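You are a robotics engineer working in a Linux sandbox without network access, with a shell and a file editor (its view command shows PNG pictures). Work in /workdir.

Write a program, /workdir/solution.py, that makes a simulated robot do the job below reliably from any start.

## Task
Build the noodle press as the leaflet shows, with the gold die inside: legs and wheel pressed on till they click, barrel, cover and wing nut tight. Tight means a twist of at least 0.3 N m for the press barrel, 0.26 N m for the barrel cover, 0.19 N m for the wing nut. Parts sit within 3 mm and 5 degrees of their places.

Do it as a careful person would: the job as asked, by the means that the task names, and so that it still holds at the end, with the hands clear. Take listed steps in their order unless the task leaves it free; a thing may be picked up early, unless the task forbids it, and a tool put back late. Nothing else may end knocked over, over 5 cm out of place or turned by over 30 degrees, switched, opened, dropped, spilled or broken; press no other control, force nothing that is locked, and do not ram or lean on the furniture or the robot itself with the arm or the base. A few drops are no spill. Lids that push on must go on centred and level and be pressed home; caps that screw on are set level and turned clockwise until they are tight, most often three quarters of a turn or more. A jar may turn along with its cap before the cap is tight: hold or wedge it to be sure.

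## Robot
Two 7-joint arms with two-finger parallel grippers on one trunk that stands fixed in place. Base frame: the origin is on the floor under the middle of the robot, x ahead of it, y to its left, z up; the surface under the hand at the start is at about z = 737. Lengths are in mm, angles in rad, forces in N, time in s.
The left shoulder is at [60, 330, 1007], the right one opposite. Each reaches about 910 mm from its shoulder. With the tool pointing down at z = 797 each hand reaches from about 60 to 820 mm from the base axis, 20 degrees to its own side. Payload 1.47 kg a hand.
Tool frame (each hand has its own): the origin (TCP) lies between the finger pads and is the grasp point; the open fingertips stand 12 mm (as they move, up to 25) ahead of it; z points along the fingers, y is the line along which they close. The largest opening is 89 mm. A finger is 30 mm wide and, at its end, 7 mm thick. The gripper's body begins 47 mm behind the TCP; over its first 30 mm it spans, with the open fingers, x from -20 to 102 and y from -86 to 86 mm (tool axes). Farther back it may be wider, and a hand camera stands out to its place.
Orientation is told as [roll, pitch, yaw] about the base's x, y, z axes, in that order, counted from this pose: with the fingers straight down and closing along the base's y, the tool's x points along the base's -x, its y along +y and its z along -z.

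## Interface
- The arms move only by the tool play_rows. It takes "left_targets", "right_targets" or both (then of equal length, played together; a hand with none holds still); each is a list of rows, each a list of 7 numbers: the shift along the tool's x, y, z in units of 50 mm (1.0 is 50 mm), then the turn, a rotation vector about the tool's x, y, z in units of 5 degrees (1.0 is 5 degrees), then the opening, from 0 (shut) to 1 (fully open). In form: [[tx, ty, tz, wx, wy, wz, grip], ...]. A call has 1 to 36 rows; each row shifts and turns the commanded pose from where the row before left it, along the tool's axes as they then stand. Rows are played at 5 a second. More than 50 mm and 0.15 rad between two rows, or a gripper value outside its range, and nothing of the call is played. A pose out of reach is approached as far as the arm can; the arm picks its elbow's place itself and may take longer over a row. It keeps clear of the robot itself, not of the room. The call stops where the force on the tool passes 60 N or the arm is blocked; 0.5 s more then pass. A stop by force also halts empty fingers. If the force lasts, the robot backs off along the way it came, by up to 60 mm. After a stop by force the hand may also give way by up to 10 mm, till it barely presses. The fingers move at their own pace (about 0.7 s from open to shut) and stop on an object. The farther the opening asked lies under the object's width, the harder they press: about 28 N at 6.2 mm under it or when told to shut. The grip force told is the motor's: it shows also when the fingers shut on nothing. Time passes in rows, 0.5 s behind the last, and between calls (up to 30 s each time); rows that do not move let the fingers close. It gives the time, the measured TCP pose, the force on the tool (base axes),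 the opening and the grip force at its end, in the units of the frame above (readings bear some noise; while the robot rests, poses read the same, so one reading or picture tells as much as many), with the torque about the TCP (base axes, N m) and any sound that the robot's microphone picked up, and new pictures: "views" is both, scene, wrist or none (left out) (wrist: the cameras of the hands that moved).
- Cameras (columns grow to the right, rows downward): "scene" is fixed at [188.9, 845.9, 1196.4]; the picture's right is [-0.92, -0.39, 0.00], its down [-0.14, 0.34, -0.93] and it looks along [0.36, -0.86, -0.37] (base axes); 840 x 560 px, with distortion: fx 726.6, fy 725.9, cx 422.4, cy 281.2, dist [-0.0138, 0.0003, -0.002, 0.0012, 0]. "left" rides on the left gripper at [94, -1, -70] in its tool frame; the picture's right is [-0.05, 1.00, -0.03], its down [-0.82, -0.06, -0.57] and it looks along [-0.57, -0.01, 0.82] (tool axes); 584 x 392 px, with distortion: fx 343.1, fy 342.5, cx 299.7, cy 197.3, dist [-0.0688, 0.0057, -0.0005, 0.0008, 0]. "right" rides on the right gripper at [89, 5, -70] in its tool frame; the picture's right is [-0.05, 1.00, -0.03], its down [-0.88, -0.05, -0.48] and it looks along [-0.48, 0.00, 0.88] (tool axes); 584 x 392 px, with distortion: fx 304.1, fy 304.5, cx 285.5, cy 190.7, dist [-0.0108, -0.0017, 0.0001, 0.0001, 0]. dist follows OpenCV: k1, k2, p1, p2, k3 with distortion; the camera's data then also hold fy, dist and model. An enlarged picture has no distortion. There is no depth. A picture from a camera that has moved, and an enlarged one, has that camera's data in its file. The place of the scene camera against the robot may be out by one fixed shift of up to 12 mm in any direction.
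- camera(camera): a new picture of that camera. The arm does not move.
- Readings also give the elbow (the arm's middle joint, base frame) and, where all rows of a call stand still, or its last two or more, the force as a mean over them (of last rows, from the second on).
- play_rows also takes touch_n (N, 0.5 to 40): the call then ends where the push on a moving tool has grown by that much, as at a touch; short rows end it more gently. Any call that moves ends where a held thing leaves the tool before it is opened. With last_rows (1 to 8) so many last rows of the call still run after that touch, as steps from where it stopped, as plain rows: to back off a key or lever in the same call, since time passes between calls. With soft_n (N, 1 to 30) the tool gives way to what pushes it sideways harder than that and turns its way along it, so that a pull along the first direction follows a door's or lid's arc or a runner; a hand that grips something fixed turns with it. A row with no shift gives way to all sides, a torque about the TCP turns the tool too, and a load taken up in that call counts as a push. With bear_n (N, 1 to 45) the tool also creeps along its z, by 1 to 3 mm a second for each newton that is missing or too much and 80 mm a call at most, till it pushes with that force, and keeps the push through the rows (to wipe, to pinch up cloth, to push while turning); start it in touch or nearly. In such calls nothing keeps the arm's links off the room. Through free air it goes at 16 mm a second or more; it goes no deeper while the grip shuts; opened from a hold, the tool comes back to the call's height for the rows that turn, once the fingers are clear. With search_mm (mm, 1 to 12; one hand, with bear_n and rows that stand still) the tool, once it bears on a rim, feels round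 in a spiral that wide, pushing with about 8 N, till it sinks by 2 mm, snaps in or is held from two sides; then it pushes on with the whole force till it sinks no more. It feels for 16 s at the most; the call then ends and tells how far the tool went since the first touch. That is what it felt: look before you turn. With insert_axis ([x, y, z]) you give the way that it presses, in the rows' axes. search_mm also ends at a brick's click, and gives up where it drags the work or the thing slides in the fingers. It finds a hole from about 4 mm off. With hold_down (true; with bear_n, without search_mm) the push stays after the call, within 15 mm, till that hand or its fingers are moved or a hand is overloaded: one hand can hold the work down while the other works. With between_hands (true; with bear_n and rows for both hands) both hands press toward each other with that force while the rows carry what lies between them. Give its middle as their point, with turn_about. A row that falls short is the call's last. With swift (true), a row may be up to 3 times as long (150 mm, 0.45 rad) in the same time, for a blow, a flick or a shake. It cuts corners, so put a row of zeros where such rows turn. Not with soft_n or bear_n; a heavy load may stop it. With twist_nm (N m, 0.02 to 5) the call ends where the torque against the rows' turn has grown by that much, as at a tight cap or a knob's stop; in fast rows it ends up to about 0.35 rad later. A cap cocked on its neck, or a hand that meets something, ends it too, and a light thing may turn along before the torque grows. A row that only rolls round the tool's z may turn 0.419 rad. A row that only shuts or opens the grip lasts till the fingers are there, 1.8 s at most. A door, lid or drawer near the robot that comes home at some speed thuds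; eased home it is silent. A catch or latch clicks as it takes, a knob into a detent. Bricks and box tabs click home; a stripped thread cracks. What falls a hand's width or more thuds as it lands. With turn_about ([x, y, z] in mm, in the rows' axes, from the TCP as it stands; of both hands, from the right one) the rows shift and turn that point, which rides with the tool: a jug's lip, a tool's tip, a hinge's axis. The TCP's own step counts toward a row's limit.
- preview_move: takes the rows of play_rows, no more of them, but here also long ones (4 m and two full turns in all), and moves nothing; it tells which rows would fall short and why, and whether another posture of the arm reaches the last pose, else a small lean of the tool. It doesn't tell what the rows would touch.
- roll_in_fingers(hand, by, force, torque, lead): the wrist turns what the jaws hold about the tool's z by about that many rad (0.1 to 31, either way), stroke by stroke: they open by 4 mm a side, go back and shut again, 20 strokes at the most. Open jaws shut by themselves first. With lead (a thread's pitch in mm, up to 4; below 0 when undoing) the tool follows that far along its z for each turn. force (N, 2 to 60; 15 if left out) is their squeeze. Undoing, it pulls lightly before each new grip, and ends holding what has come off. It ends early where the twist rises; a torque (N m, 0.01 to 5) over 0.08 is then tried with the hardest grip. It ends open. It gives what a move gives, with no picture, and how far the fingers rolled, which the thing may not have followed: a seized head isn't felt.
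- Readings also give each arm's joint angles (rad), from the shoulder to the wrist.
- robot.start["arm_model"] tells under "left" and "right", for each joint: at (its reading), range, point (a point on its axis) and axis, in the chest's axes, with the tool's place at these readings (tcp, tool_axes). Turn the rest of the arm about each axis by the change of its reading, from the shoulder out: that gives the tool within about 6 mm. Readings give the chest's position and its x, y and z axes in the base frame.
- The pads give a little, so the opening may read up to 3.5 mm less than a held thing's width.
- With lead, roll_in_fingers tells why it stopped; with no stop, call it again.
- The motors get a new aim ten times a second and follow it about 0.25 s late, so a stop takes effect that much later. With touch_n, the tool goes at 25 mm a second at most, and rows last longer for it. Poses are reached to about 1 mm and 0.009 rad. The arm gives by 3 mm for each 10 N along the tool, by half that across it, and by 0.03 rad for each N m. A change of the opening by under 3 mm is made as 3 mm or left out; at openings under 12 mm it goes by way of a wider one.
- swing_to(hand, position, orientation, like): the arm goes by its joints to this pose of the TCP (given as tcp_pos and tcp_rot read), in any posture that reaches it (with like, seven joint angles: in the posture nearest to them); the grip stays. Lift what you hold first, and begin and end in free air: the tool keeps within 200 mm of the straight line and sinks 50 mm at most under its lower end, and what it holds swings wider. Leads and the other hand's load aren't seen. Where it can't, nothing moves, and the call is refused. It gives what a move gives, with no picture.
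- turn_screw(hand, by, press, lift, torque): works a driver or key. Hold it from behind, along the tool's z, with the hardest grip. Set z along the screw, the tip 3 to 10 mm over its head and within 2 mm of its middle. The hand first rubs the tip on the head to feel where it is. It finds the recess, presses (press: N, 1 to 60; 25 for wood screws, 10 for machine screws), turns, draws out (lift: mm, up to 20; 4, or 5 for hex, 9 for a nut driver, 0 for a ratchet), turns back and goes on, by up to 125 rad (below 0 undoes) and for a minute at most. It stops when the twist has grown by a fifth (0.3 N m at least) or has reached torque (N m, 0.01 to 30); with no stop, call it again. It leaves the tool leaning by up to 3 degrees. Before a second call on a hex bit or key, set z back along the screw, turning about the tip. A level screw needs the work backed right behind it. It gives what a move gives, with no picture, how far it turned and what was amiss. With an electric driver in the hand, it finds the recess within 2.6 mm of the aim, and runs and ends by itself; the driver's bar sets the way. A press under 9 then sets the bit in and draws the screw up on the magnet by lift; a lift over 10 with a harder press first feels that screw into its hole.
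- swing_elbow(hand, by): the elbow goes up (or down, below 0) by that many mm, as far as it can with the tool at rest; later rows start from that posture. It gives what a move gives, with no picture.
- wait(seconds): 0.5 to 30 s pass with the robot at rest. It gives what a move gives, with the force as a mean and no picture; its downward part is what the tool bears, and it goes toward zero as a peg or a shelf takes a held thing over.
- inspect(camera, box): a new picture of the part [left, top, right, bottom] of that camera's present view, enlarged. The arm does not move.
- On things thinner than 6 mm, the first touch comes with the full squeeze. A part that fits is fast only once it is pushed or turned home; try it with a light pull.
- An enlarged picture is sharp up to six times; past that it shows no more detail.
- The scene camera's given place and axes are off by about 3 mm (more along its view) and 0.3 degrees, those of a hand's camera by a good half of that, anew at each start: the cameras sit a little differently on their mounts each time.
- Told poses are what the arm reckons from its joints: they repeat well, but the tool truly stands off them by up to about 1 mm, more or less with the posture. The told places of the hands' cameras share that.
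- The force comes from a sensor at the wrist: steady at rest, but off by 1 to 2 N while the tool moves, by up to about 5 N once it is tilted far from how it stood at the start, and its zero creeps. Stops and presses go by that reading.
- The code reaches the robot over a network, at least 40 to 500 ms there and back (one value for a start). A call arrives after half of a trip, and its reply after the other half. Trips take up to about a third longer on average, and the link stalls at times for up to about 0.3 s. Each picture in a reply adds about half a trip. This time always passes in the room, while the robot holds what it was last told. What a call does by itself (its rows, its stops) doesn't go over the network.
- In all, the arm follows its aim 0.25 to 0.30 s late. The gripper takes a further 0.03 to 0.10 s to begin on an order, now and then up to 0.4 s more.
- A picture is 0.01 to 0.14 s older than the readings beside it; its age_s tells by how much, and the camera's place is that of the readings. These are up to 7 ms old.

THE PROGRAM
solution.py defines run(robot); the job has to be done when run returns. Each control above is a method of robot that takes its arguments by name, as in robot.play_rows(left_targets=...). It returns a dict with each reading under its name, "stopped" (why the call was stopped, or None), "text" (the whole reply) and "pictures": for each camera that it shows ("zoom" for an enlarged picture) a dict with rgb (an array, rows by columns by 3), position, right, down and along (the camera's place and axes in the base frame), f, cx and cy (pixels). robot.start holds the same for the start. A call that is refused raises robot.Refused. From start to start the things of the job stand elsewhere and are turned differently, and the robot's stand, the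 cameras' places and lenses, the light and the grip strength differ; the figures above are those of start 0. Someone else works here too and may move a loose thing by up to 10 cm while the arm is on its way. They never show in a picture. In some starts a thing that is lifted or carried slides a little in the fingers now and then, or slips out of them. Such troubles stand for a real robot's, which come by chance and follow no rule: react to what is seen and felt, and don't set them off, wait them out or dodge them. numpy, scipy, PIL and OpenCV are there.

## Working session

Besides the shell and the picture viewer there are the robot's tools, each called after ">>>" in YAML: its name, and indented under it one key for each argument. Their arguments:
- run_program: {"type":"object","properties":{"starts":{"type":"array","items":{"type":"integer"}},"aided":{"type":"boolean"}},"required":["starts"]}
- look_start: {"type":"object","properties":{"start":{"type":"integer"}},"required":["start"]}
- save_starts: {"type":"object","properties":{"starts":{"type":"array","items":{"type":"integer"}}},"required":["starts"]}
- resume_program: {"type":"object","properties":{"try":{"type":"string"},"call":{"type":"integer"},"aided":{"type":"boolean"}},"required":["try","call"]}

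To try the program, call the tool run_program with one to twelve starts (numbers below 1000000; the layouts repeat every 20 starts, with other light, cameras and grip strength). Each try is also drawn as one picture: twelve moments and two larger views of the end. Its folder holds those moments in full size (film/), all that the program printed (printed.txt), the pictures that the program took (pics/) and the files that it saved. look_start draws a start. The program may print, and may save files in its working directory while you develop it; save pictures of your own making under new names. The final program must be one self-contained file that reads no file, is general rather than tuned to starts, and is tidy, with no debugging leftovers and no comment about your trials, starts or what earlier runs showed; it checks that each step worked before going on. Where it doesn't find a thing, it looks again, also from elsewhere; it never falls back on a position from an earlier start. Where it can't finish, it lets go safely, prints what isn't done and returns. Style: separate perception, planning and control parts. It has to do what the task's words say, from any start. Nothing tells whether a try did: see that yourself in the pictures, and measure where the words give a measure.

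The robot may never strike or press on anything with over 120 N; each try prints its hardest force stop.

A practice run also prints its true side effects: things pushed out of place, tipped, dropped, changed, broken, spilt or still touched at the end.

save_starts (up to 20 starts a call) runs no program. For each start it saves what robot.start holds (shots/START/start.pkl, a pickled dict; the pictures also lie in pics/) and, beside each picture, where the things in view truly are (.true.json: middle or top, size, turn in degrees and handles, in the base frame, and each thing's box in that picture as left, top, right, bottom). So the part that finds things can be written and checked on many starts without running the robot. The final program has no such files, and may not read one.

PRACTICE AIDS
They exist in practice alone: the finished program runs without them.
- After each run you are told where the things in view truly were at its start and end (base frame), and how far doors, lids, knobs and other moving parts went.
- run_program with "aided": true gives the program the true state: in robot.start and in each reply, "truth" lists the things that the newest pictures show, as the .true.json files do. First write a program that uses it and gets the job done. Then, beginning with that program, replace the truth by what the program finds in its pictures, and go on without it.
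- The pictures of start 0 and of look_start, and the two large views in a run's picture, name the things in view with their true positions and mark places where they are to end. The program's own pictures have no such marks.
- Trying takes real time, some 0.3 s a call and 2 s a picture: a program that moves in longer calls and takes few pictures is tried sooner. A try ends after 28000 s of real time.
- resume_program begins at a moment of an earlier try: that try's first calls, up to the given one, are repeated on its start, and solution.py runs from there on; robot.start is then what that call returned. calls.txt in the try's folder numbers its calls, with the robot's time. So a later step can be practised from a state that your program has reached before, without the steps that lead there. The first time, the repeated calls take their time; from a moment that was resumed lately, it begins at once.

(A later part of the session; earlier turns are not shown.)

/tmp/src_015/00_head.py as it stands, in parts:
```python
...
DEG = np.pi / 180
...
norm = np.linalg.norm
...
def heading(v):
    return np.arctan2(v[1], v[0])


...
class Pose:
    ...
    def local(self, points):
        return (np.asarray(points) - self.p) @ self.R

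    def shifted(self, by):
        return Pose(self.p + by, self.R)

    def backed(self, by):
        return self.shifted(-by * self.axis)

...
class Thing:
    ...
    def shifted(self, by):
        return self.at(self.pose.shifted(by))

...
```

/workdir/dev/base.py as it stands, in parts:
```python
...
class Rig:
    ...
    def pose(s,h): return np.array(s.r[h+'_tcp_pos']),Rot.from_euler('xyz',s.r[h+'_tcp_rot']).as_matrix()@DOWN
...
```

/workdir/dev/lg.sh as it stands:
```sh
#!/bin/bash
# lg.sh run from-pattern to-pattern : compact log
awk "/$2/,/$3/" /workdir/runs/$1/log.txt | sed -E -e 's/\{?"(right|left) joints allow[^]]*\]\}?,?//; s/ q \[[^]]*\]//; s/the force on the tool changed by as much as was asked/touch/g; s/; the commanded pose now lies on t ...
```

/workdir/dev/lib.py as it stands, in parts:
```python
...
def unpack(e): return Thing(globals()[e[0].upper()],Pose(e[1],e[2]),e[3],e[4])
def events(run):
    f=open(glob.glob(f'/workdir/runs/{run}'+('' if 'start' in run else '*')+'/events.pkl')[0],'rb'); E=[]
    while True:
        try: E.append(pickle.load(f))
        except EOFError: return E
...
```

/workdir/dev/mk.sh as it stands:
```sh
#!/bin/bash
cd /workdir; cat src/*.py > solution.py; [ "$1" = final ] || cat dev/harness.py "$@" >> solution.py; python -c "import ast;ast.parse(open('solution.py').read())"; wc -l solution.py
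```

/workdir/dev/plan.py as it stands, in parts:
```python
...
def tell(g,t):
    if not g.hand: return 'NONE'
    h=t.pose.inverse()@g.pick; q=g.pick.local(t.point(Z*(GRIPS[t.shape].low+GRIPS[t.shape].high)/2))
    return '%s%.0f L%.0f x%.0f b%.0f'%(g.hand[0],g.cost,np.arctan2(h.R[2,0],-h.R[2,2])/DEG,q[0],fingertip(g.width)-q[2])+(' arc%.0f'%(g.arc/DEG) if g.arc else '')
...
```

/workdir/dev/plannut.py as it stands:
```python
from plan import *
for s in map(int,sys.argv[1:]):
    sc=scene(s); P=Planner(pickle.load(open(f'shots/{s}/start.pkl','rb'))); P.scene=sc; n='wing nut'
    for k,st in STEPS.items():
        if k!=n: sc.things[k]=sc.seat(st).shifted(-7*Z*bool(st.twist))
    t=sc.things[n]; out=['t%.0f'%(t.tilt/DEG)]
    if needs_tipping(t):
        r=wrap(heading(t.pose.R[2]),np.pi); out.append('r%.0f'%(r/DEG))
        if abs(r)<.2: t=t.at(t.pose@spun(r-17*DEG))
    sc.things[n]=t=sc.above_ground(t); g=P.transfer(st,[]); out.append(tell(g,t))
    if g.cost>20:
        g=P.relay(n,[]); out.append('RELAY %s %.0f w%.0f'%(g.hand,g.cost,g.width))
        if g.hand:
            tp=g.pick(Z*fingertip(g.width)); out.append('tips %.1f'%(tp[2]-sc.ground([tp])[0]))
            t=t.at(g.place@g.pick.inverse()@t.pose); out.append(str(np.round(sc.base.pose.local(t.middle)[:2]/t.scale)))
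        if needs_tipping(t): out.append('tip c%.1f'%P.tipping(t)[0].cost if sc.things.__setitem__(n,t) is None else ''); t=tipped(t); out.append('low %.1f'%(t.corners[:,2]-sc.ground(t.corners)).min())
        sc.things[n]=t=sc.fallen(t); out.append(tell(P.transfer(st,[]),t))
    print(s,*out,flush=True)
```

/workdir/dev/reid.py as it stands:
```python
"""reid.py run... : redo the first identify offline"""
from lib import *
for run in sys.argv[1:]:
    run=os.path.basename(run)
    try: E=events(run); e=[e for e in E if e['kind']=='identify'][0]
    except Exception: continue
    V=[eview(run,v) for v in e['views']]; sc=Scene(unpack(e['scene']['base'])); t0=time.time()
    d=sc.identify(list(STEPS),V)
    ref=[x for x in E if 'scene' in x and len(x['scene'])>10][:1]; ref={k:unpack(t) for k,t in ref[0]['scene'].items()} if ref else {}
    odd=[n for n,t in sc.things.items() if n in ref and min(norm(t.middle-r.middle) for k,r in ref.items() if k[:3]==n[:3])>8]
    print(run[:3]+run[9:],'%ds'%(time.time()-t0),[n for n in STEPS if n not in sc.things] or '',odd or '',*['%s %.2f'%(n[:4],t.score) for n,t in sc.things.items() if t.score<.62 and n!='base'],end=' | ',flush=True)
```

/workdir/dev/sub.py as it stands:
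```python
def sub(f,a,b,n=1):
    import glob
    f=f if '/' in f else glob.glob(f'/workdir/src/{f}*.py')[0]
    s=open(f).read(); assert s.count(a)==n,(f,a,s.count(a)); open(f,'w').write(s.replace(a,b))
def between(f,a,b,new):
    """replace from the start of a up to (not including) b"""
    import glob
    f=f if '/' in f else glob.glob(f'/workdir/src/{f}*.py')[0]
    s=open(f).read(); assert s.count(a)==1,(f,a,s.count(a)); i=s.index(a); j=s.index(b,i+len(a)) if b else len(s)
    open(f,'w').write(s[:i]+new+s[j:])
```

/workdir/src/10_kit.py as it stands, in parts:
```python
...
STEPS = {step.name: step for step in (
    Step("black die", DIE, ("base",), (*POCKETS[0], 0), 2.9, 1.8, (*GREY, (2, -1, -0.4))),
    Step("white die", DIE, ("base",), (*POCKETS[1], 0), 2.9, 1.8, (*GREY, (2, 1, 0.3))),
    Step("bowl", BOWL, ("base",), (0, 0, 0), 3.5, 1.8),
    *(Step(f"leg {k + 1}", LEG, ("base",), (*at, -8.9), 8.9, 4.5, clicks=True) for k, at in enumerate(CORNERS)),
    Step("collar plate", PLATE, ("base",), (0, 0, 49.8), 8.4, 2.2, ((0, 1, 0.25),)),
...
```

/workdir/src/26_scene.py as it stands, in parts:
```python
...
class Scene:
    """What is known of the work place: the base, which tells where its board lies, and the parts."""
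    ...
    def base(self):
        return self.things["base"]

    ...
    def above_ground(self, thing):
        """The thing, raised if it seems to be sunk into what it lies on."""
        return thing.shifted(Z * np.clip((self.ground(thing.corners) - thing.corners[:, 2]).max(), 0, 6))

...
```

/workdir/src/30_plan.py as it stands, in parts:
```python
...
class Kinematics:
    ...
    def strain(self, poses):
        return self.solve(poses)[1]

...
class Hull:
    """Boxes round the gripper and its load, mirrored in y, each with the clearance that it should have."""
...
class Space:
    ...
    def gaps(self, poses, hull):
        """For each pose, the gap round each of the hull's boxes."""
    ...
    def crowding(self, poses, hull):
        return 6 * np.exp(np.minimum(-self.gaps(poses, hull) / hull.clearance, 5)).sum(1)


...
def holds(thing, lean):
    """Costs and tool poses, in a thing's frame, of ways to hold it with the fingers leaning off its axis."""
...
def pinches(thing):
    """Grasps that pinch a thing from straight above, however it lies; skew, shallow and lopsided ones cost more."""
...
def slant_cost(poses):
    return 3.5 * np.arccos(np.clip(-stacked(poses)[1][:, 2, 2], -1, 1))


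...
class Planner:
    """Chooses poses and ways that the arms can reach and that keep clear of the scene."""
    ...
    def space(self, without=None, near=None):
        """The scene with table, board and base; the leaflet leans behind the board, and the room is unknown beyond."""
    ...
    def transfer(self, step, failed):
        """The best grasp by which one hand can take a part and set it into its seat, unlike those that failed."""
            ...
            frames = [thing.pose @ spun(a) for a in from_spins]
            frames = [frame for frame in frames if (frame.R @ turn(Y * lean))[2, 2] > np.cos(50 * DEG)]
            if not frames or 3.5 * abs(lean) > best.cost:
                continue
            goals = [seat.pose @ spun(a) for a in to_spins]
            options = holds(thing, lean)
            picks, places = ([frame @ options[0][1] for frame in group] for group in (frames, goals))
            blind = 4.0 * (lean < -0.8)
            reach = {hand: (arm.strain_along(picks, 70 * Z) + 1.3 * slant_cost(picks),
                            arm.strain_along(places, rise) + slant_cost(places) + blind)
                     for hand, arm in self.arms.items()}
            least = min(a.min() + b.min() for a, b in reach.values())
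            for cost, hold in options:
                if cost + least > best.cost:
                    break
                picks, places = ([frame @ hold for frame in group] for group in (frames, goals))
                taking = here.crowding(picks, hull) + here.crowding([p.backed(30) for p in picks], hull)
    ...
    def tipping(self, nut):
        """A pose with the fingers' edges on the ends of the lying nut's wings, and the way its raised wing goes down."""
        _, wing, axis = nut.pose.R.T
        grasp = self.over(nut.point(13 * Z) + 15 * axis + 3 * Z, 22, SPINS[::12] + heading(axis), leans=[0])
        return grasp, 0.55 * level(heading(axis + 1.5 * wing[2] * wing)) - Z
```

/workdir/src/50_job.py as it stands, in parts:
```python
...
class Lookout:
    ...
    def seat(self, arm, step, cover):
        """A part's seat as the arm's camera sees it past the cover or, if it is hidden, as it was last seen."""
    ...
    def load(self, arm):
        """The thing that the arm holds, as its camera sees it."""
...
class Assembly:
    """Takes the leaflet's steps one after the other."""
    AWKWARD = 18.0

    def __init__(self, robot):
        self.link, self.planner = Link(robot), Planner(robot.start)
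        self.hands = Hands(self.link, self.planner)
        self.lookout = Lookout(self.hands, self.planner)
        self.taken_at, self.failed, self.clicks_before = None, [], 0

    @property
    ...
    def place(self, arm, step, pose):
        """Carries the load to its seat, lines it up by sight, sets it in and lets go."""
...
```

```bash
cd /workdir && export OMP_NUM_THREADS=1 OPENBLAS_NUM_THREADS=1; cd dev && cat > /tmp/e.py <<'E'
from sub import *
sub('50','AWKWARD = 18.0','AWKWARD = 20.0')
sub('30','+ 15 * axis + 3 * Z','+ 16 * axis + 3 * Z')
E
PYTHONPATH=. python /tmp/e.py; cd ..; cat > dev/pb.py <<'E'
from plan import *
for run in sys.argv[1:]:
    s=int(run.split('start')[1])%20; E=events(run); e=[x for x in E if 'scene' in x][-1]
    sc=Scene(None); sc.things={k:unpack(t) for k,t in e['scene'].items()}
    P=Planner(pickle.load(open(f'shots/{s}/start.pkl','rb'))); P.scene=sc
    for n,st in STEPS.items():
        if n=='barrel': break
        sc.things[n]=sc.seat(st)
    t=sc.things[n]=sc.above_ground(sc.things[n]); g=P.transfer(st,[]); print(run,tell(g,t),'axis',t.pose.axis,'mid',t.middle,'local',sc.base.pose.local(t.middle))
    print({k:np.round(o.middle-t.middle) for k,o in sc.things.items() if norm((o.middle-t.middle)[:2])<140})
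    here=P.space(n,t.middle)
    if g.hand: print(' crowd',here.gaps([g.pick],Hull(g.opening,g.width)), 'strain',P.arms[g.hand].strain([g.pick,g.place,g.place.shifted(46*Z)]),[round(c,1) for c,_ in holds(t,90*DEG)[:8]])
    G=list(pinches(t)); C=[(g.cost,here.crowding([g.pick,g.pick.backed(30)],Hull(g.opening,g.width)).sum(),g.width,heading(g.pick.R[:,0])/DEG) for g in G]
    print(np.array(sorted(C,key=lambda c:c[0]+c[1])[:5]))
E
python dev/pb.py 019_start19 018_start24 019_start12 019_start14 019_start0
```

```text
019_start19 r22 L100 x0 b4 axis [ 0.99 -0.05 -0.12] mid [ 687.49 -278.43  771.55] local [172.76  76.68  15.48]
{'piston': array([ 21., -62.,  34.]), 'black die': array([-37.,  83., -10.]), 'white die': array([-106.,   88.,  -10.]), 'leg 1': array([-22., 128.,  13.]), 'barrel': array([0., 0., 0.])}
 crowd [[ 4.66  7.15 11.36  5.93 21.85 13.96 53.96 15.08  2.15 43.22]] strain [0.21 1.37 1.28] [np.float64(0.5), np.float64(0.6), np.float64(1.0), np.float64(1.1), np.float64(1.5), np.float64(1.5), np.float64(1.6), np.float64(1.8)]
[[  3.43   1.22  63.26 177.37]
 [  3.43   1.22  63.26 177.37]
 [  3.43   1.24  63.26  -2.63]
 [  3.43   1.24  63.26  -2.63]
 [  4.98   0.69  66.73 162.37]]
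018_start24 r13 L90 x-0 b6 axis [ 0.99 -0.01 -0.12] mid [482.82 -52.97 771.41] local [ -29.1  -131.46   15.94]
{'collar plate': array([128., -40.,  52.]), 'bowl': array([128., -40.,   1.]), 'sealing ring': array([128., -40.,  66.]), 'gold die': array([128., -40.,  64.]), 'leg 3': array([ 78., -83.,  13.]), 'leg 4': array([86., 11., 13.]), 'barrel': array([0., 0., 0.]), 'wing nut': array([ 48.,  82., -23.])}
 crowd [[11.17 13.64 15.91 17.09 26.74 28.38 52.55 22.4   8.89 87.4 ]] strain [0.09 1.14 1.07] [np.float64(0.5), np.float64(0.6), np.float64(1.0), np.float64(1.0), np.float64(1.5), np.float64(1.5), np.float64(1.6), np.float64(1.8)]
[[  0.96   0.01  49.82 179.47]
 [  0.96   0.01  49.82 179.47]
 [  3.43   0.    64.31 179.47]
 [  3.43   0.    64.31 179.47]
 [  3.43   0.43  64.31  -0.53]]
019_start12 r12 L90 x-0 b12 axis [-0.99  0.1  -0.12] mid [ 671.2  -302.75  789.21] local [178.1   68.6   16.14]
{'piston': array([ 46., -85.,  33.]), 'black die': array([-38.,  83., -10.]), 'white die': array([-108.,   79.,  -10.]), 'leg 1': array([-28., 130.,  13.]), 'washer': array([-113.,  -73.,  -21.]), 'barrel': array([0., 0., 0.])}
 crowd [[ 6.    8.45  8.72  7.05 29.04 26.06 64.25 59.49 41.78 65.86]] strain [1.55 1.1  1.06] [np.float64(0.5), np.float64(0.6), np.float64(1.0), np.float64(1.0), np.float64(1.5), np.float64(1.5), np.float64(1.6), np.float64(1.7)]
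[[  1.04   0.96  49.92 174.43]
 [  1.04   0.96  49.92 174.43]
 [  1.04   1.14  49.92  -5.57]
 [  1.04   1.14  49.92  -5.57]
 [  4.63   0.03  49.97 174.43]]
019_start14 r9 L90 x0 b16 axis [-0.96  0.24 -0.12] mid [ 677.84 -120.05  768.4 ] local [186.7   75.22  15.23]
{'piston': array([ -24., -105.,   32.]), 'black die': array([-51.,  93., -10.]), 'washer': array([-116.,  -59.,  -21.]), 'barrel': array([0., 0., 0.])}
 crowd [[ 8.89 11.46 17.4  19.45 43.19 60.75 81.9  61.87 50.16 87.95]] strain [1.08 1.17 1.1 ] [np.float64(0.5), np.float64(0.6), np.float64(1.0), np.float64(1.0), np.float64(1.5), np.float64(1.5), np.float64(1.5), np.float64(1.7)]
[[  0.77   0.    47.54 166.21]
 [  0.81   0.    47.54 166.21]
 [  0.81   1.2   47.54 -13.79]
 [  0.77   1.24  47.54 -13.79]
 [  3.6    0.06  61.36 166.21]]
019_start0 r11 L70 x-12 b12 axis [-0.85  0.45 -0.27] mid [421.23 -16.84 772.51] local [  25.17 -183.79   11.34]
{'leg 3': array([139., -10.,  17.]), 'barrel': array([0., 0., 0.])}
 crowd [[  4.15   6.59  15.61  23.76  44.02  61.13  94.23  37.46  15.5  113.92]] strain [0.84 0.81 0.76] [np.float64(0.5), np.float64(0.6), np.float64(1.0), np.float64(1.0), np.float64(1.5), np.float64(1.5), np.float64(1.5), np.float64(1.7)]
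[[  0.55   0.    52.06 152.47]
 [  0.55   0.    52.06 152.47]
 [  0.55   0.08  52.06 -27.53]
 [  0.55   0.08  52.06 -27.53]
 [  1.05   0.    52.06 152.47]]
```

View /workdir/runs/019_start19/film.png

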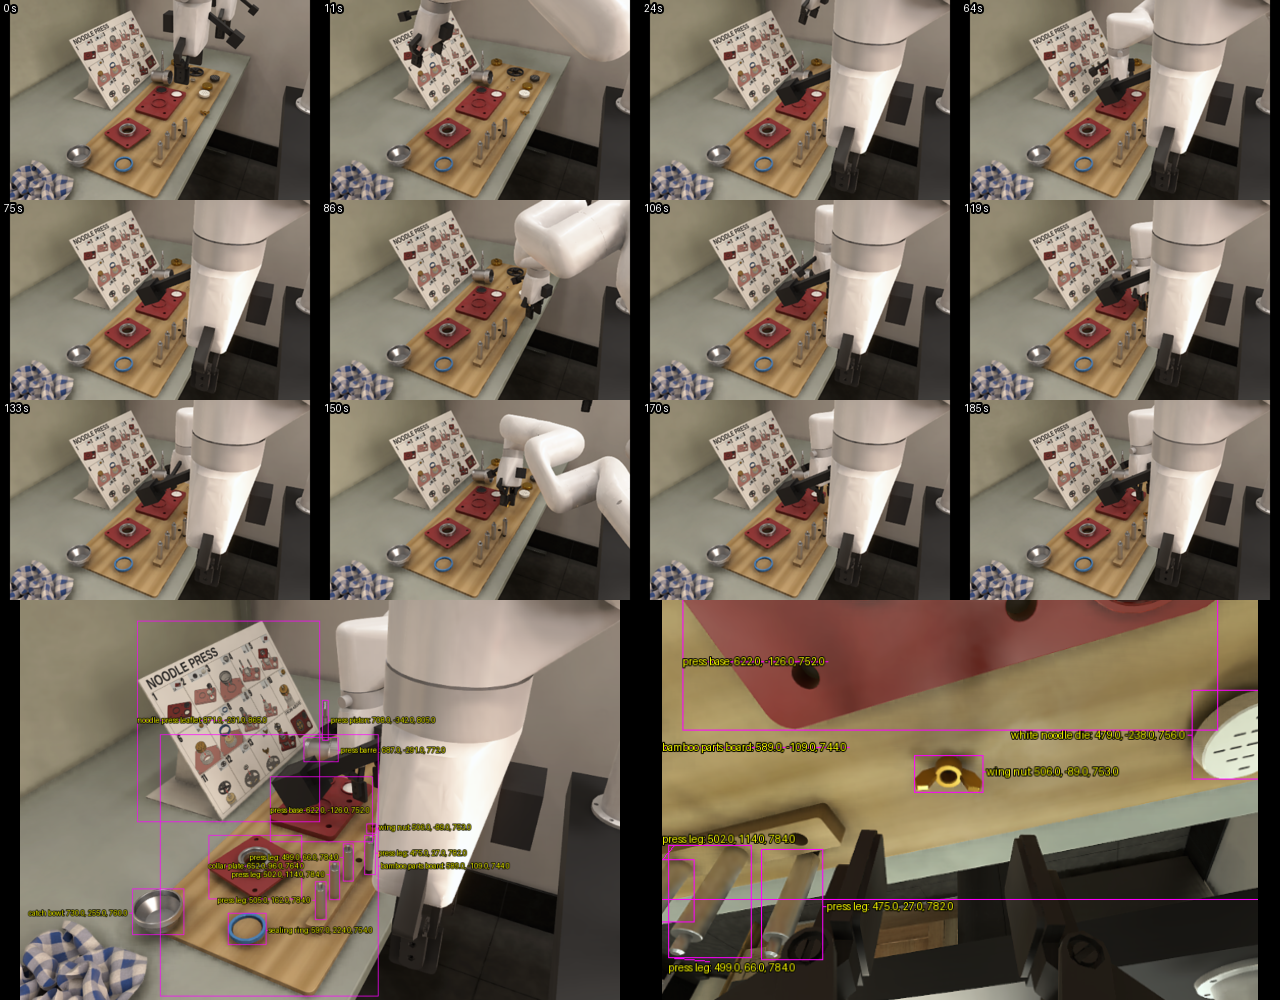

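```bash
cd /workdir && export OMP_NUM_THREADS=1 OPENBLAS_NUM_THREADS=1; sed -e 's/    print(s,\*out,flush=True)/    for L in (90,100,110,118):\n        P.LEANS=np.array([L,-L])*DEG; out.append("|"+tell(P.transfer(st,[]),t))\n    print(s,*out,flush=True)/' dev/plannut.py > dev/plannut2.py; (python dev/plannut2.py 4 9 12 & python dev/plannut2.py 16 0 5; wait)
```

```text
4 t118 l15 L90 x8 b2 |l15 L90 x8 b2 |l19 L100 x8 b2 |l18 L110 x-8 b2 |l15 L118 x-8 b3
16 t90 r-2 NONE RELAY left 6 w20 tips 0.9 [-160.  -60.] tip c3.4 low 0.1 r16 L100 x8 b2 |r18 L90 x8 b2 |r16 L100 x8 b2 |r17 L110 x0 b2 |r16 L118 x-8 b2
9 t91 r1 NONE RELAY left 7 w21 tips 1.3 [-160.  -60.] tip c3.7 low 0.1 l16 L100 x8 b2 |r19 L90 x8 b2 |l16 L100 x8 b2 |l17 L110 x0 b2 |l16 L118 x-8 b2
0 t90 r17 NONE RELAY right 7 w20 tips 0.9 [180.  20.] tip c2.8 low 0.0 r16 L118 x-8 b2 |r30 L-90 x-8 b2 |r21 L-100 x-8 b2 |r19 L110 x0 b2 |r16 L118 x-8 b2
12 t91 r-0 NONE RELAY left 7 w20 tips 1.2 [-160.  -60.] tip c3.2 low 0.1 r16 L118 x-8 b2 |l18 L90 x8 b2 |l17 L100 x8 b2 |r17 L110 x0 b2 |r16 L118 x-8 b2
5 t88 r-18 NONE RELAY right 9 w10 tips 9.5 [180.  20.] tip c3.4 low 0.0 r16 L118 x-8 b2 |r18 L90 x8 b2 |r17 L100 x8 b2 |r18 L110 x0 b2 |r16 L118 x-8 b2
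```

```bash
cd /workdir && export OMP_NUM_THREADS=1 OPENBLAS_NUM_THREADS=1; cd dev && cat > /tmp/e.py <<'E'
from sub import *
sub('30','+ 1.3 * slant_cost(picks)','+ 2 * slant_cost(picks)')
E
PYTHONPATH=. python /tmp/e.py; cd ..; dev/mk.sh; (nohup python dev/reid.py runs/018_* runs/019_* runs/016_* runs/017_* > /tmp/reid.txt 2>&1 &) ; sleep 1
```

```text
2113 solution.py
```

>>> run_program:
  starts: [39,20,21,64]
  aided: true

```text
start 39: the program ran to its end; ended at 1539 s after 1025 calls; force stops 0; side effects: none; picture: runs/020_start39/film.png
truly, at the start (base frame, mm): catch bowl middle [730.0, 255.0, 760.0], turned -75.0 degrees; collar plate middle [652.0, 96.0, 764.0], turned 73.0 degrees; gold noodle die middle [483.0, -303.0, 756.0], turned -76.0 degrees; sealing ring middle [597.0, 224.0, 754.0], turned -94.0 degrees; press piston middle [708.0, -342.0, 805.0], turned 123.0 degrees; washer middle [560.0, -340.0, 752.0], turned 82.0 degrees; white noodle die middle [479.0, -238.0, 756.0], turned -94.0 degrees; black noodle die middle [470.0, -382.0, 756.0], turned -94.0 degrees; press leg middle [505.0, 162.0, 784.0], turned 139.0 degrees; press leg middle [502.0, 114.0, 784.0], turned 114.0 degrees; press leg middle [499.0, 66.0, 784.0], turned -6.0 degrees; press leg middle [475.0, 27.0, 782.0], turned -37.0 degrees; press barrel middle [687.0, -279.0, 772.0], turned -2.0 degrees; barrel cover middle [690.0, -481.0, 755.0], turned 34.0 degrees; hand wheel middle [573.0, -423.0, 753.0], turned 166.0 degrees; wing nut middle [444.0, -120.0, 750.0], turned 15.0 degrees
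truly, at the end (base frame, mm): catch bowl middle [624.0, -102.0, 773.0], turned -160.0 degrees; collar plate middle [624.0, -102.0, 824.0], turned -4.0 degrees; gold noodle die middle [623.0, -102.0, 835.0], turned -79.0 degrees; sealing ring middle [622.0, -101.0, 837.0], turned 58.0 degrees; press piston middle [624.0, -102.0, 904.0], turned 66.0 degrees; washer middle [624.0, -102.0, 951.0], turned 104.0 degrees; white noodle die middle [584.0, -191.0, 762.0], turned -92.0 degrees; press leg middle [575.0, -145.0, 785.0], turned 103.0 degrees; press leg middle [581.0, -53.0, 785.0], turned -25.0 degrees; press leg middle [667.0, -151.0, 785.0], turned -105.0 degrees; press leg middle [674.0, -59.0, 785.0], turned -17.0 degrees; press barrel middle [624.0, -102.0, 864.0], turned 155.0 degrees; barrel cover middle [624.0, -102.0, 908.0], turned 63.0 degrees; hand wheel middle [624.0, -102.0, 939.0], turned -180.0 degrees; wing nut middle [624.0, -102.0, 971.0], turned 161.0 degrees
Stopped at the wing nut: no hand can get at it. Not done: wing nut.
clock 1538.7 real 3927 calls 1025 tight [0.51, 0.58] ['leg 4@228: it slipped out of the fingers', 'sealing ring@359: it slipped out of the fingers', 'sealing ring@360: it slipped out of the fingers', 'relay barrel', 'relay wing nut', 'wing nut@834: the wheel is not where it was', 'wing nut@912: it is nowhere to be seen', 'wing nut@966: it is nowhere to be seen', 'relay wing nut', 'wing nut@1016: no hand can get at it', 'relay wing nut', 'wing nut@1020: no hand can get at it']

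start 20: the program ran to its end; ended at 1210 s after 688 calls; force stops 0; side effects: none; picture: runs/020_start20/film.png
truly, at the start (base frame, mm): catch bowl middle [678.0, 380.0, 764.0], turned 148.0 degrees; collar plate middle [603.0, 194.0, 768.0], turned 96.0 degrees; gold noodle die middle [485.0, -203.0, 760.0], turned -86.0 degrees; sealing ring middle [533.0, 336.0, 758.0], turned -86.0 degrees; press piston middle [679.0, -228.0, 809.0], turned 114.0 degrees; washer middle [572.0, -221.0, 756.0], turned -105.0 degrees; white noodle die middle [480.0, -131.0, 760.0], turned -86.0 degrees; black noodle die middle [496.0, -266.0, 760.0], turned 10.0 degrees; press leg middle [452.0, 264.0, 788.0], turned 88.0 degrees; press leg middle [455.0, 216.0, 788.0], turned 6.0 degrees; press leg middle [436.0, 184.0, 785.0], turned -170.0 degrees; press leg middle [440.0, 113.0, 785.0], turned -177.0 degrees; press barrel middle [421.0, -19.0, 771.0], turned 122.0 degrees; barrel cover middle [666.0, -298.0, 759.0], turned -122.0 degrees; hand wheel middle [584.0, -289.0, 757.0], turned 132.0 degrees; wing nut middle [547.0, -168.0, 754.0], turned -171.0 degrees
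truly, at the end (base frame, mm): catch bowl middle [603.0, 21.0, 777.0], turned 120.0 degrees; collar plate middle [603.0, 21.0, 827.0], turned 93.0 degrees; sealing ring middle [604.0, 21.0, 841.0], turned -121.0 degrees; press piston middle [603.0, 20.0, 906.0], turned 138.0 degrees; washer middle [604.0, 20.0, 953.0], turned -73.0 degrees; white noodle die middle [575.0, -73.0, 766.0], turned -62.0 degrees; press leg middle [554.0, 63.0, 788.0], turned 58.0 degrees; press leg middle [561.0, -28.0, 788.0], turned -25.0 degrees; press leg middle [645.0, 70.0, 788.0], turned 160.0 degrees; press leg middle [652.0, -22.0, 788.0], turned 97.0 degrees; press barrel middle [603.0, 21.0, 867.0], turned -50.0 degrees; barrel cover middle [603.0, 21.0, 910.0], turned 78.0 degrees; hand wheel middle [603.0, 20.0, 941.0], turned 169.0 degrees; wing nut middle [603.0, 20.0, 964.0], turned 30.0 degrees
clock 1210.2 real 3857 calls 688 tight [0.6, 0.4, 0.25] ['relay wing nut']

start 21: the program ran to its end; ended at 304 s after 192 calls; force stops 0; side effects: none; picture: runs/020_start21/film.png
truly, at the start (base frame, mm): catch bowl middle [744.0, 137.0, 752.0], turned 135.0 degrees; collar plate middle [607.0, -33.0, 761.0], turned -131.0 degrees; gold noodle die middle [445.0, -400.0, 753.0], turned -94.0 degrees; sealing ring middle [561.0, 115.0, 751.0], turned -94.0 degrees; press piston middle [621.0, -480.0, 801.0], turned -97.0 degrees; washer middle [527.0, -428.0, 749.0], turned 77.0 degrees; white noodle die middle [459.0, -323.0, 753.0], turned -158.0 degrees; black noodle die middle [441.0, -469.0, 753.0], turned -94.0 degrees; press leg middle [453.0, 52.0, 778.0], turned -96.0 degrees; press leg middle [471.0, 9.0, 781.0], turned 113.0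 degrees; press leg middle [448.0, -26.0, 778.0], turned 115.0 degrees; press leg middle [465.0, -84.0, 781.0], turned 130.0 degrees; press barrel middle [626.0, -400.0, 781.0], turned -124.0 degrees; barrel cover middle [682.0, -582.0, 748.0], turned 95.0 degrees; hand wheel middle [514.0, -557.0, 751.0], turned -36.0 degrees; wing nut middle [557.0, -365.0, 748.0], turned 14.0 degrees
truly, at the end (base frame, mm): catch bowl middle [744.0, 137.0, 752.0], turned 135.0 degrees; collar plate middle [607.0, -33.0, 761.0], turned -131.0 degrees; gold noodle die middle [445.0, -400.0, 753.0], turned -94.0 degrees; sealing ring middle [561.0, 115.0, 751.0], turned -94.0 degrees; press piston middle [621.0, -480.0, 801.0], turned -97.0 degrees; washer middle [527.0, -428.0, 749.0], turned 77.0 degrees; white noodle die middle [538.0, -287.0, 759.0], turned -125.0 degrees; black noodle die middle [604.0, -296.0, 759.0], turned -31.0 degrees; press leg middle [453.0, 52.0, 778.0], turned -96.0 degrees; press leg middle [471.0, 9.0, 781.0], turned 113.0 degrees; press leg middle [448.0, -26.0, 778.0], turned 115.0 degrees; press leg middle [465.0, -84.0, 781.0], turned 130.0 degrees; press barrel middle [626.0, -400.0, 781.0], turned -124.0 degrees; barrel cover middle [682.0, -582.0, 748.0], turned 95.0 degrees; hand wheel middle [514.0, -557.0, 751.0], turned -36.0 degrees; wing nut middle [560.0, -365.0, 747.0], turned 14.0 degrees
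Stopped at the white die: the base is not where it was. Not done: white die, bowl, leg 1, leg 2, leg 3, leg 4, collar plate, gold die, sealing ring, barrel, piston, cover, wheel, washer, wing nut.
clock 303.7 real 564 calls 192 tight None ['white die@106: the base is not where it was', 'white die@119: the base is not where it was', 'white die@136: the base is not where it was', 'white die@153: the base is not where it was', 'white die@170: the base is not where it was', 'white die@187: the base is not where it was']

start 64: the program ran to its end; ended at 1324 s after 739 calls; force stops 0; side effects: none; picture: runs/020_start64/film.png
truly, at the start (base frame, mm): catch bowl middle [701.0, 236.0, 758.0], turned -118.0 degrees; collar plate middle [636.0, 101.0, 762.0], turned -155.0 degrees; gold noodle die middle [457.0, -301.0, 754.0], turned -95.0 degrees; sealing ring middle [593.0, 237.0, 752.0], turned -95.0 degrees; press piston middle [620.0, -355.0, 804.0], turned -2.0 degrees; washer middle [542.0, -333.0, 750.0], turned -75.0 degrees; white noodle die middle [463.0, -228.0, 754.0], turned -95.0 degrees; black noodle die middle [450.0, -374.0, 754.0], turned -95.0 degrees; press leg middle [473.0, 178.0, 780.0], turned 13.0 degrees; press leg middle [495.0, 128.0, 783.0], turned -103.0 degrees; press leg middle [490.0, 79.0, 783.0], turned -76.0 degrees; press leg middle [460.0, 24.0, 780.0], turned 167.0 degrees; press barrel middle [481.0, -53.0, 770.0], turned -1.0 degrees; barrel cover middle [646.0, -423.0, 753.0], turned 128.0 degrees; hand wheel middle [555.0, -417.0, 751.0], turned 93.0 degrees; wing nut middle [406.0, -181.0, 739.0], turned -40.0 degrees
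truly, at the end (base frame, mm): catch bowl middle [613.0, -94.0, 772.0], turned -153.0 degrees; collar plate middle [613.0, -94.0, 823.0], turned 174.0 degrees; sealing ring middle [614.0, -93.0, 837.0], turned -168.0 degrees; press piston middle [614.0, -94.0, 904.0], turned 102.0 degrees; washer middle [614.0, -93.0, 952.0], turned -23.0 degrees; white noodle die middle [570.0, -184.0, 760.0], turned -90.0 degrees; black noodle die middle [640.0, -190.0, 760.0], turned -84.0 degrees; press leg middle [664.0, -51.0, 783.0], turned -31.0 degrees; press leg middle [571.0, -43.0, 783.0], turned 173.0 degrees; press leg middle [562.0, -136.0, 783.0], turned -105.0 degrees; press leg middle [656.0, -145.0, 783.0], turned 83.0 degrees; press barrel middle [613.0, -94.0, 864.0], turned -11.0 degrees; barrel cover middle [613.0, -94.0, 908.0], turned 120.0 degrees; hand wheel middle [614.0, -94.0, 939.0], turned 136.0 degrees; wing nut middle [614.0, -94.0, 964.0], turned 52.0 degrees
clock 1324.0 real 3468 calls 739 tight [0.48, 0.69, 0.24] ['sealing ring@302: it slipped out of the fingers', 'sealing ring@326: it slipped out of the fingers', 'relay wing nut', 'wing nut@592: the fingers missed it', 'relay wing nut']
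```

```bash
cd /workdir && cat /tmp/reid.txt; echo; grep -v "^  \." runs/020_start21/log.txt | cut -c1-200 | head -40
```

```text
0180 40s  ['wing nut'] barr 0.59 | 0181 47s  ['washer'] cove 0.56 | 01812 83s   leg  0.59 leg  0.58 wing 0.59 | 01813 33s   | 01814 32s   cove 0.59 | 01815 38s   | 01819 33s   barr 0.59 wing 0.57 | 0182 29s   | 01824 34s   | 0185 23s  ['wing nut'] wing 0.56 | 01850 30s   | 0188 30s   | 0190 37s   barr 0.62 | 0191 38s   bowl 0.56 | 01912 33s   leg  0.59 leg  0.59 wing 0.61 | 01914 36s   wing 0.62 | 01919 31s   barr 0.59 wing 0.60 | 0192 30s   | 01950 31s   | 0198 31s   wing 0.62 | 01640 40s  ['leg 4'] leg  0.59 barr 0.55 | 01645 33s  ['white die'] | 01650 31s   | 01727 37s   | 01750 34s   | 01752 35s   wing 0.56 | 
 identify base [587.7 -199.1 751.9] 1.1200 [('black die', 0.74), ('white die', 0.73), ('bowl', 0.73), ('leg 1', 0.82), ('leg 2', 0.78), ('leg 3', 0.77), ('leg 4', 0.75), ('collar plate', 0.78), ('gold
 track 54 base 0.71 [585.9 -223.1 748.0] t0.0 moved [-0.3 -0.5 0.4]
 gauge [588.0 -199.4 753.5] 1.1129
== black die mount call 57 clock 64.7 real 146
 recognise [59, 61] black die 0.89 [440.5 -469.5 754.0] t0.0 err[-0.5 -0.5 1.0] T0 guess [440.2 -469.6 752.3] [-0.18  0.33 -0.67]
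 plan right cost 7.0 lean 0 x -0 bite 2.0 arc 0
 track 63 black die 0.83 [440.6 -469.5 754.0] t0.1 err[-0.4 -0.5 1.0] T0 moved [0.0 0.0 -0.1]
 track 69 black die 0.86 [616.3 -290.1 796.3] t0.2 err[-0.7 -0.1 0.3] T0 moved [-0.2 -0.1 -0.6]
 track 70 base 0.65 [586.5 -223.2 748.9] t0.0 moved [-0.0 -0.4 -0.4]
 insert to [615.2 -290.5 781.4]
 inserted True off [0.0 -0.2 0.0]
 track 76 base 0.66 [586.5 -223.3 749.2] t0.0 moved [0.1 -0.1 0.3]
 track 77 black die 0.90 [616.1 -290.6 759.8] t0.1 err[0.1 -0.6 0.8] T0 moved [0.5 -0.1 0.9]
 seated True [0.5 -0.1 0.9]
== white die mount call 77 clock 94.7 real 184
 recognise [79, 81] white die 0.88 [459.4 -323.4 754.6] t0.2 err[0.4 -0.4 1.6] T0 guess [459.1 -323.6 752.8] [-0.17  0.3   0.45]
 plan right cost 7.4 lean -8 x -0 bite 2.0 arc 0
 track 83 white die 0.90 [459.5 -323.4 754.2] t0.1 err[0.5 -0.4 1.2] T0 moved [0.2 -0.1 -0.4]
 track 89 white die 0.79 [548.9 -286.3 796.5] t0.9 err[-0.1 -0.3 -0.5] T1 moved [-0.2 -0.3 -0.3]
 track 90 base 0.68 [586.3 -223.2 749.0] t0.0 moved [-0.2 0.1 -0.2]
 insert to [551.2 -284.2 780.8]
 inserted True off [-12.2 -1.3 1.7]
 track 106 base 0.28 [580.4 -224.4 752.6] t0.0 moved [-5.9 -1.2 3.6]
!! SETBACK the base is not where it was
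 recognise [108, 110] white die 0.86 [536.5 -287.6 760.5] t0.1 err[0.5 -0.6 1.5] T0 guess [536.7 -287.6 760.4] [-0.52 -0.08  0.65]
 seated False [-12.4 -1.3 1.7]
 plan right cost 6.4 lean -0 x 0 bite 0.5 arc 0
 track 112 white die 0.87 [536.3 -287.4 760.1] t0.2 err[0.3 -0.4 1.1] T0 moved [-0.2 0.2 -0.4]
 track 118 white die 0.82 [548.3 -287.2 795.2] t0.2 err[-0.7 -0.2 0.2] T0 moved [-0.2 -0.0 -1.3]
 track 119 base 0.22 [582.7 -228.0 751.6] t0.0 moved [-3.6 -4.8 2.6]
!! SETBACK the base is not where it was
 recognise [125, 127] white die 0.88 [536.9 -287.6 760.5] t0.0 err[-0.1 -0.6 1.5] T0 guess [536.7 -287.7 758.8] [-0.55 -0.08  0.67]
 seated False [-12.1 -1.4 1.7]
 plan right cost 6.4 lean -0 x 0 bite 0.5 arc 0
 track 129 white die 0.89 [537.1 -287.6 759.9] t0.1 err[0.1 -0.6 0.9] T0 moved [0.2 0.1 -0.6]
 track 135 white die 0.82 [549.2 -286.5 796.0] t0.5 err[-0.8 -0.5 0.0] T0 moved [-0.2 -0.0 -0.7]
 track 136 base 0.22 [581.8 -225.1 751.2] t0.0 moved [-4.5 -2.0 2.2]
!! SETBACK the base is not where it was
 recognise [142, 144] white die 0.86 [537.3 -287.0 760.4] t0.2 err[0.3 -1.0 1.4] T0 guess [537.0 -286.7 759.2] [-0.48 -0.08  0.6 ]
 seated False [-11.6 -0.8 1.6]
```

```bash
cd /workdir && dev/lg.sh 020_start39 '== wing nut' 'zzz' | grep -v "^  \." | cut -c1-250; cat dev/v.py
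```

```text
== wing nut mount call 789 clock 1181.6 real 3252
 recognise [791, 793] wing nut 0.86 [445.6 -120.2 749.4] t90.2 err[-0.4 -0.2 -0.6] T90 guess [444.4 -119.9 746.3] [ 0.05 -0.87 -0.59]
 plan NONE
 relay left cost 8.1 lean 90 x 3 bite 3.0 arc 0 w 30.4
 track 797 nut 0.86 [445.7 -118.7 749.0] t90.5 err[-0.3 1.3 -1.0] T90 moved [0.1 1.5 -1.2]
 recognise [808, 810] wing nut 0.76 [565.7 81.8 748.9] t118.5 err[-0.3 0.8 -0.1] T119 guess [567.1 84.5 752.0] [ 0.14 -0.94 -0.73]
 plan right cost 19.3 lean 118 x -0 bite 2.0 arc 0
 track 814 nut 0.89 [565.6 82.4 749.0] t118.7 err[-0.4 1.4 -0.0] T119 moved [-0.1 0.7 -0.3]
 track 821 nut 0.86 [624.2 -104.3 1011.4] t0.6 err[0.2 -0.3 -0.6] T0 moved [0.1 -0.3 0.3]
 track 822 wheel 0.00 [622.8 -102.8 939.1] t0.0 err[-1.2 -0.8 0.1] T0 moved [0.0 0.0 0.0]
 insert to [626.2 -120.1 962.3]
 inserted True off [-0.4 3.2 -0.2]
 track 834 wheel 0.18 [621.7 -101.8 944.5] t0.0 err[-4.3 39.2 -4.5] T18 moved [-1.1 1.0 5.4]
!! SETBACK the wheel is not where it was
 recognise [836, 838] None guess [622.3 -99.7 968.6] None
 seated True [-0.4 -1.1 1.7]
 identify base [623.7 -101.1 756.1] 1.1560 [('wing nut', 0.56)] doubt []
 recognise [860, 862] None guess [677.3 -137.3 820.0] None
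 seated True [-0.4 -1.1 1.7]
 identify base [623.7 -101.1 756.1] 1.1560 [('wing nut', 0.58)] doubt []
 recognise [910, 912] None guess [330.7 -457.9 741.6] None
!! SETBACK it is nowhere to be seen
 seated True [-0.4 -1.1 1.7]
 identify base [623.7 -101.1 756.1] 1.1560 [] doubt [('wing nut', 0.52, '[363 -438 736]'), ('wing nut', 0.5, '[349 -460 739]'), ('wing nut', 0.48, '[783 -216 750]'), ('wing nut', 0.48, '[635 -122 822]'), ('wing nut', 0.48, '[782 -313 742]'), ('wing n
 recognise [960, 962] wing nut 0.53 [364.8 -416.2 761.2] t109.8 err[-259.2 -314.2 -209.8] T0 guess [362.7 -437.7 736.1] [ 0.03 -0.   -1.54]
 recognise [964, 966] None guess [364.8 -416.2 761.2] None
!! SETBACK it is nowhere to be seen
 seated True [-0.4 -1.1 1.7]
 identify base [623.7 -101.1 756.1] 1.1560 [('wing nut', 0.6)] doubt []
 recognise [1014, 1016] wing nut 0.49 [778.5 -303.0 765.0] t161.2 err[154.5 -201.0 -206.0] T0 guess [780.8 -281.1 771.2] [-0.   -0.02 -0.08]
 plan NONE
 relay NONE w 0.0
 plan NONE
!! SETBACK no hand can get at it
 recognise [1018, 1020] wing nut 0.49 [778.0 -302.7 762.9] t166.8 err[154.0 -200.7 -208.1] T0 guess [778.5 -303.0 765.0] [-0.   -0.01 -0.08]
 plan NONE
 relay NONE w 0.0
 plan NONE
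!! SETBACK no hand can get at it
 recognise [1022, 1024] wing nut 0.50 [778.3 -303.4 766.0] t167.6 err[154.3 -201.4 -205.0] T0 guess [778.0 -302.7 762.9] [-0.   -0.01 -0.08]
 plan NONE
 relay NONE w 0.0
 plan NONE
!! SETBACK no hand can get at it
"""v.py run:id,id ... [-c crop] : pictures of events with the fit drawn"""
from lib import *
ims=[]; raw='-r' in sys.argv
for a in sys.argv[1:]:
    if ':' not in a: continue
    run,ids=a.split(':'); run=run.replace('s','_start'); E=events(run)
    for i in map(int,ids.split(',')):
        e,v=[(e,v) for e in E if 'views' in e for v in e['views'] if v['id']==i][-1]
        v=eview(run,v); t=e.get('thing') or e.get('guess')
        im=draw(v,[] if raw or not t else [unpack(t)],[unpack(o) for o in e.get('others',[]) if o[0]!='stand'])
        ims.append(cv2.putText(im,f'{run} {i}',(5,15),0,.5,(255,255,0),1))
mont(ims,2 if len(ims)<5 else 3,'/workdir/pics/a.png',1 if len(ims)<5 else .8)
```

```bash
cd /workdir && export OMP_NUM_THREADS=1 OPENBLAS_NUM_THREADS=1; dev/lg.sh 020_start21 'track 54' 'SETBACK' | head -62 | cut -c1-260; python dev/v.py 020s21:89,90,106,110
```

```text
 track 54 base 0.71 [585.9 -223.1 748.0] t0.0 moved [-0.3 -0.5 0.4]
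  . 55 61.2 r 7 [587.7 -199.5 785.5] [0.002 -0.002 -2.880] F [0.3 0.1 -0.1] T [-0.02 0.05 0.00] w 0.0 21.7 
  . 56 64.0 r 18 touch_n=3 [587.5 -200.3 777.7] [0.002 -0.002 -2.880] F [-0.5 -0.1 0.6] T [0.00 -0.04 0.00] w 0.0 21.9 ST 11 : touch",  }
  . 57 64.7 r 1 [586.9 -199.6 817.3] [0.002 -0.002 -2.878] F [-0.1 0.0 -0.1] T [-0.01 -0.01 0.01] w 0.0 22.1 
 gauge [588.0 -199.4 753.5] 1.1129
== black die mount call 57 clock 64.7 real 146
  . 58 67.6 r 11 [444.1 -477.3 862.7] [-0.001 0.002 2.618] F [0.3 0.1 0.0] T [-0.02 0.04 0.01] w 88.9 0.0 
  . 60 71.1 r 14 [448.3 -465.1 862.5] [0.000 0.000 -2.094] F [0.1 0.1 -0.4] T [0.00 0.01 0.00] w 88.9 0.0 
 recognise [59, 61] black die 0.89 [440.5 -469.5 754.0] t0.0 err[-0.5 -0.5 1.0] T0 guess [440.2 -469.6 752.3] [-0.18  0.33 -0.67]
 plan right cost 7.0 lean 0 x -0 bite 2.0 arc 0
  . 62 77.5 r 17 [440.5 -469.1 830.7] [0.000 -0.002 2.197] F [0.3 0.2 0.0] T [-0.03 0.04 0.00] w 52.8 0.1 
 track 63 black die 0.83 [440.6 -469.5 754.0] t0.1 err[-0.4 -0.5 1.0] T0 moved [0.0 0.0 -0.1]
  . 64 78.6 r 2 [441.1 -470.1 820.5] [0.000 -0.003 2.197] F [0.3 0.3 0.5] T [-0.04 0.04 0.01] w 52.8 0.0 
  . 65 81.0 r 9 touch_n=6 [440.1 -469.0 775.9] [0.000 0.004 2.197] F [0.3 0.0 0.1] T [0.01 0.04 0.00] w 52.8 0.0 
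  . 66 82.5 r 1 [440.1 -469.0 776.1] [0.000 0.005 2.197] F [0.1 0.2 0.0] T [-0.03 0.01 0.00] w 42.4 28.1 
  . 67 83.9 r 4 [440.0 -468.9 797.6] [0.000 0.005 2.197] F [0.3 0.0 -0.2] T [-0.01 0.03 0.01] w 42.4 27.7 
  . 68 87.3 r 14 [616.0 -290.2 819.0] [-0.003 -0.002 -2.943] F [0.1 0.5 -0.3] T [-0.07 0.01 0.00] w 42.4 27.7 
 track 69 black die 0.86 [616.3 -290.1 796.3] t0.2 err[-0.7 -0.1 0.3] T0 moved [-0.2 -0.1 -0.6]
 track 70 base 0.65 [586.5 -223.2 748.9] t0.0 moved [-0.0 -0.4 -0.4]
 insert to [615.2 -290.5 781.4]
  . 71 88.7 r 2 [614.9 -290.8 802.3] [0.000 0.007 -2.943] F [1.0 0.3 0.0] T [-0.05 0.14 0.00] w 42.4 27.6 
  . 72 89.9 r 3 [615.2 -290.7 788.1] [-0.003 -0.004 -2.943] F [0.4 0.1 -0.2] T [-0.01 0.06 0.01] w 42.4 27.8 
  . 73 91.7 r 12 touch_n=3 [615.4 -290.7 781.4] [-0.003 -0.004 -2.943] F [0.0 0.1 -0.1] T [-0.01 0.02 0.01] w 42.4 27.5 ST 6 : touch",  }
 inserted True off [0.0 -0.2 0.0]
  . 74 92.7 r 1 [615.4 -290.7 781.4] [-0.003 -0.005 -2.943] F [0.3 0.3 0.0] T [-0.04 0.04 0.01] w 53.3 0.1 
  . 75 94.7 r 7 [615.6 -291.1 846.6] [-0.003 -0.004 -2.943] F [0.4 0.2 -0.2] T [-0.02 0.06 0.00] w 53.3 0.0 
 track 76 base 0.66 [586.5 -223.3 749.2] t0.0 moved [0.1 -0.1 0.3]
 track 77 black die 0.90 [616.1 -290.6 759.8] t0.1 err[0.1 -0.6 0.8] T0 moved [0.5 -0.1 0.9]
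 seated True [0.5 -0.1 0.9]
== white die mount call 77 clock 94.7 real 184
  . 78 97.1 r 7 [466.9 -327.2 862.4] [0.000 0.004 3.140] F [0.4 0.0 -0.3] T [0.00 0.05 0.01] w 88.9 0.2 
  . 80 100.6 r 14 [463.0 -315.6 862.5] [0.000 0.002 -1.571] F [0.2 0.1 -0.1] T [-0.01 0.02 0.01] w 88.9 0.0 
 recognise [79, 81] white die 0.88 [459.4 -323.4 754.6] t0.2 err[0.4 -0.4 1.6] T0 guess [459.1 -323.6 752.8] [-0.17  0.3   0.45]
 plan right cost 7.4 lean -8 x -0 bite 2.0 arc 0
  . 82 106.3 r 13 [470.3 -322.6 830.0] [-0.005 -0.145 -2.976] F [0.1 0.3 -0.4] T [-0.05 0.02 0.01] w 52.0 0.0 
 track 83 white die 0.90 [459.5 -323.4 754.2] t0.1 err[0.5 -0.4 1.2] T0 moved [0.2 -0.1 -0.4]
  . 84 107.5 r 2 [468.7 -322.0 819.8] [-0.005 -0.145 -2.974] F [0.4 0.2 0.0] T [-0.04 0.05 0.01] w 52.0 0.1 
  . 85 109.8 r 9 touch_n=6 [462.3 -322.6 775.5] [-0.002 -0.134 -2.983] F [0.4 0.0 -0.2] T [-0.01 0.06 0.01] w 52.0 0.0 
  . 86 111.3 r 1 [462.2 -322.6 775.9] [-0.002 -0.134 -2.983] F [0.1 0.2 -0.2] T [-0.04 0.00 0.02] w 42.1 28.1 
  . 87 112.7 r 4 [462.8 -322.2 798.1] [-0.002 -0.134 -2.983] F [0.6 0.1 -0.4] T [-0.02 0.08 0.01] w 42.1 27.6 
  . 88 115.1 r 9 [551.3 -284.0 818.5] [0.003 -0.142 -2.419] F [0.1 0.6 -0.2] T [-0.09 0.01 0.01] w 42.1 28.2 
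 track 89 white die 0.79 [548.9 -286.3 796.5] t0.9 err[-0.1 -0.3 -0.5] T1 moved [-0.2 -0.3 -0.3]
 track 90 base 0.68 [586.3 -223.2 749.0] t0.0 moved [-0.2 0.1 -0.2]
 insert to [551.2 -284.2 780.8]
  . 91 116.4 r 2 [550.9 -284.7 801.2] [0.004 -0.129 -2.419] F [0.5 0.1 0.0] T [-0.01 0.07 0.01] w 42.1 27.5 
  . 92 117.6 r 3 [551.3 -283.9 786.9] [-0.005 -0.127 -2.417] F [0.4 0.0 -0.3] T [0.00 0.06 0.00] w 42.1 28.0 
  . 93 118.5 r 2 [551.2 -283.9 786.9] [-0.005 -0.129 -2.417] F [0.5 0.2 -0.5] T [-0.03 0.07 0.00] w 42.1 27.9 
  . 94 119.5 r 2 [551.8 -284.8 787.9] [-0.005 -0.127 -2.417] F [0.4 0.4 -0.2] T [-0.06 0.06 0.00] w 42.1 27.6 
  . 95 120.5 r 2 [550.7 -284.6 786.8] [-0.005 -0.127 -2.417] F [0.5 0.0 -0.2] T [0.00 0.07 0.01] w 42.1 27.3 
  . 96 122.2 r 11 touch_n=3 [551.2 -284.1 782.7] [-0.005 -0.127 -2.417] F [0.7 0.5 0.1] T [-0.06 0.05 0.02] w 42.1 27.5 ST 6 : touch",  }
  . 97 123.4 r 8 touch_n=4 [551.2 -284.1 782.7] [-0.005 -0.129 -2.417] F [0.2 0.2 0.3] T [-0.06 0.06 0.01] w 42.1 27.5 ST 3 : touch",  }
  . 98 140.6 r 8 bear_n=6 search_mm=2.5 insert_axis=[0.1 0.0 1.0] [548.3 -283.7 782.8] [0.004 -0.120 -2.424] F [-0.4 -2.6 7.7] T [-0.17 -0.07 -0.04] w 42.1 28.0  'the right tool went since the first touch': [-3.3, 0.2, -0.1]}
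  . 99 141.7 r 9 touch_n=4 [548.3 -283.7 782.8] [0.004 -0.120 -2.424] F [0.5 0.0 1.0] T [-0.05 0.02 0.00] w 42.1 28.0 ST 3 : touch",  }
  . 100 158.9 r 8 bear_n=6 search_mm=4 insert_axis=[0.1 -0.0 1.0] [538.4 -285.7 782.5] [0.007 -0.106 -2.388] F [5.8 -0.7 7.1] T [0.04 0.01 0.04] w 42.1 27.2  'the right tool went since the first touch': [-9.9, -2.0, -0.1]}
 inserted True off [-12.2 -1.3 1.7]
  . 101 159.8 r 2 [538.0 -285.2 782.6] [0.009 -0.114 -2.384] F [4.9 -0.1 1.3] T [-0.07 -0.07 0.02] w 42.1 28.1 
  . 102 160.6 r 1 [538.0 -285.2 782.6] [0.009 -0.114 -2.384] F [4.8 -0.1 1.2] T [-0.06 -0.08 0.02] w 42.1 27.7 
  . 103 161.4 r 1 [538.0 -285.2 782.6] [0.007 -0.115 -2.384] F [3.6 0.1 0.5] T [-0.06 -0.05 0.03] w 42.1 27.9 
  . 104 162.4 r 1 [535.7 -285.5 781.7] [0.005 -0.124 -2.393] F [0.4 0.1 -0.1] T [-0.01 0.06 0.00] w 52.8 0.0 
  . 105 164.4 r 7 [542.1 -280.5 846.5] [0.005 -0.124 -2.393] F [0.2 0.1 -0.6] T [-0.02 0.02 0.01] w 52.8 0.2 
 track 106 base 0.28 [580.4 -224.4 752.6] t0.0 moved [-5.9 -1.2 3.6]
!! SETBACK the base is not where it was
```

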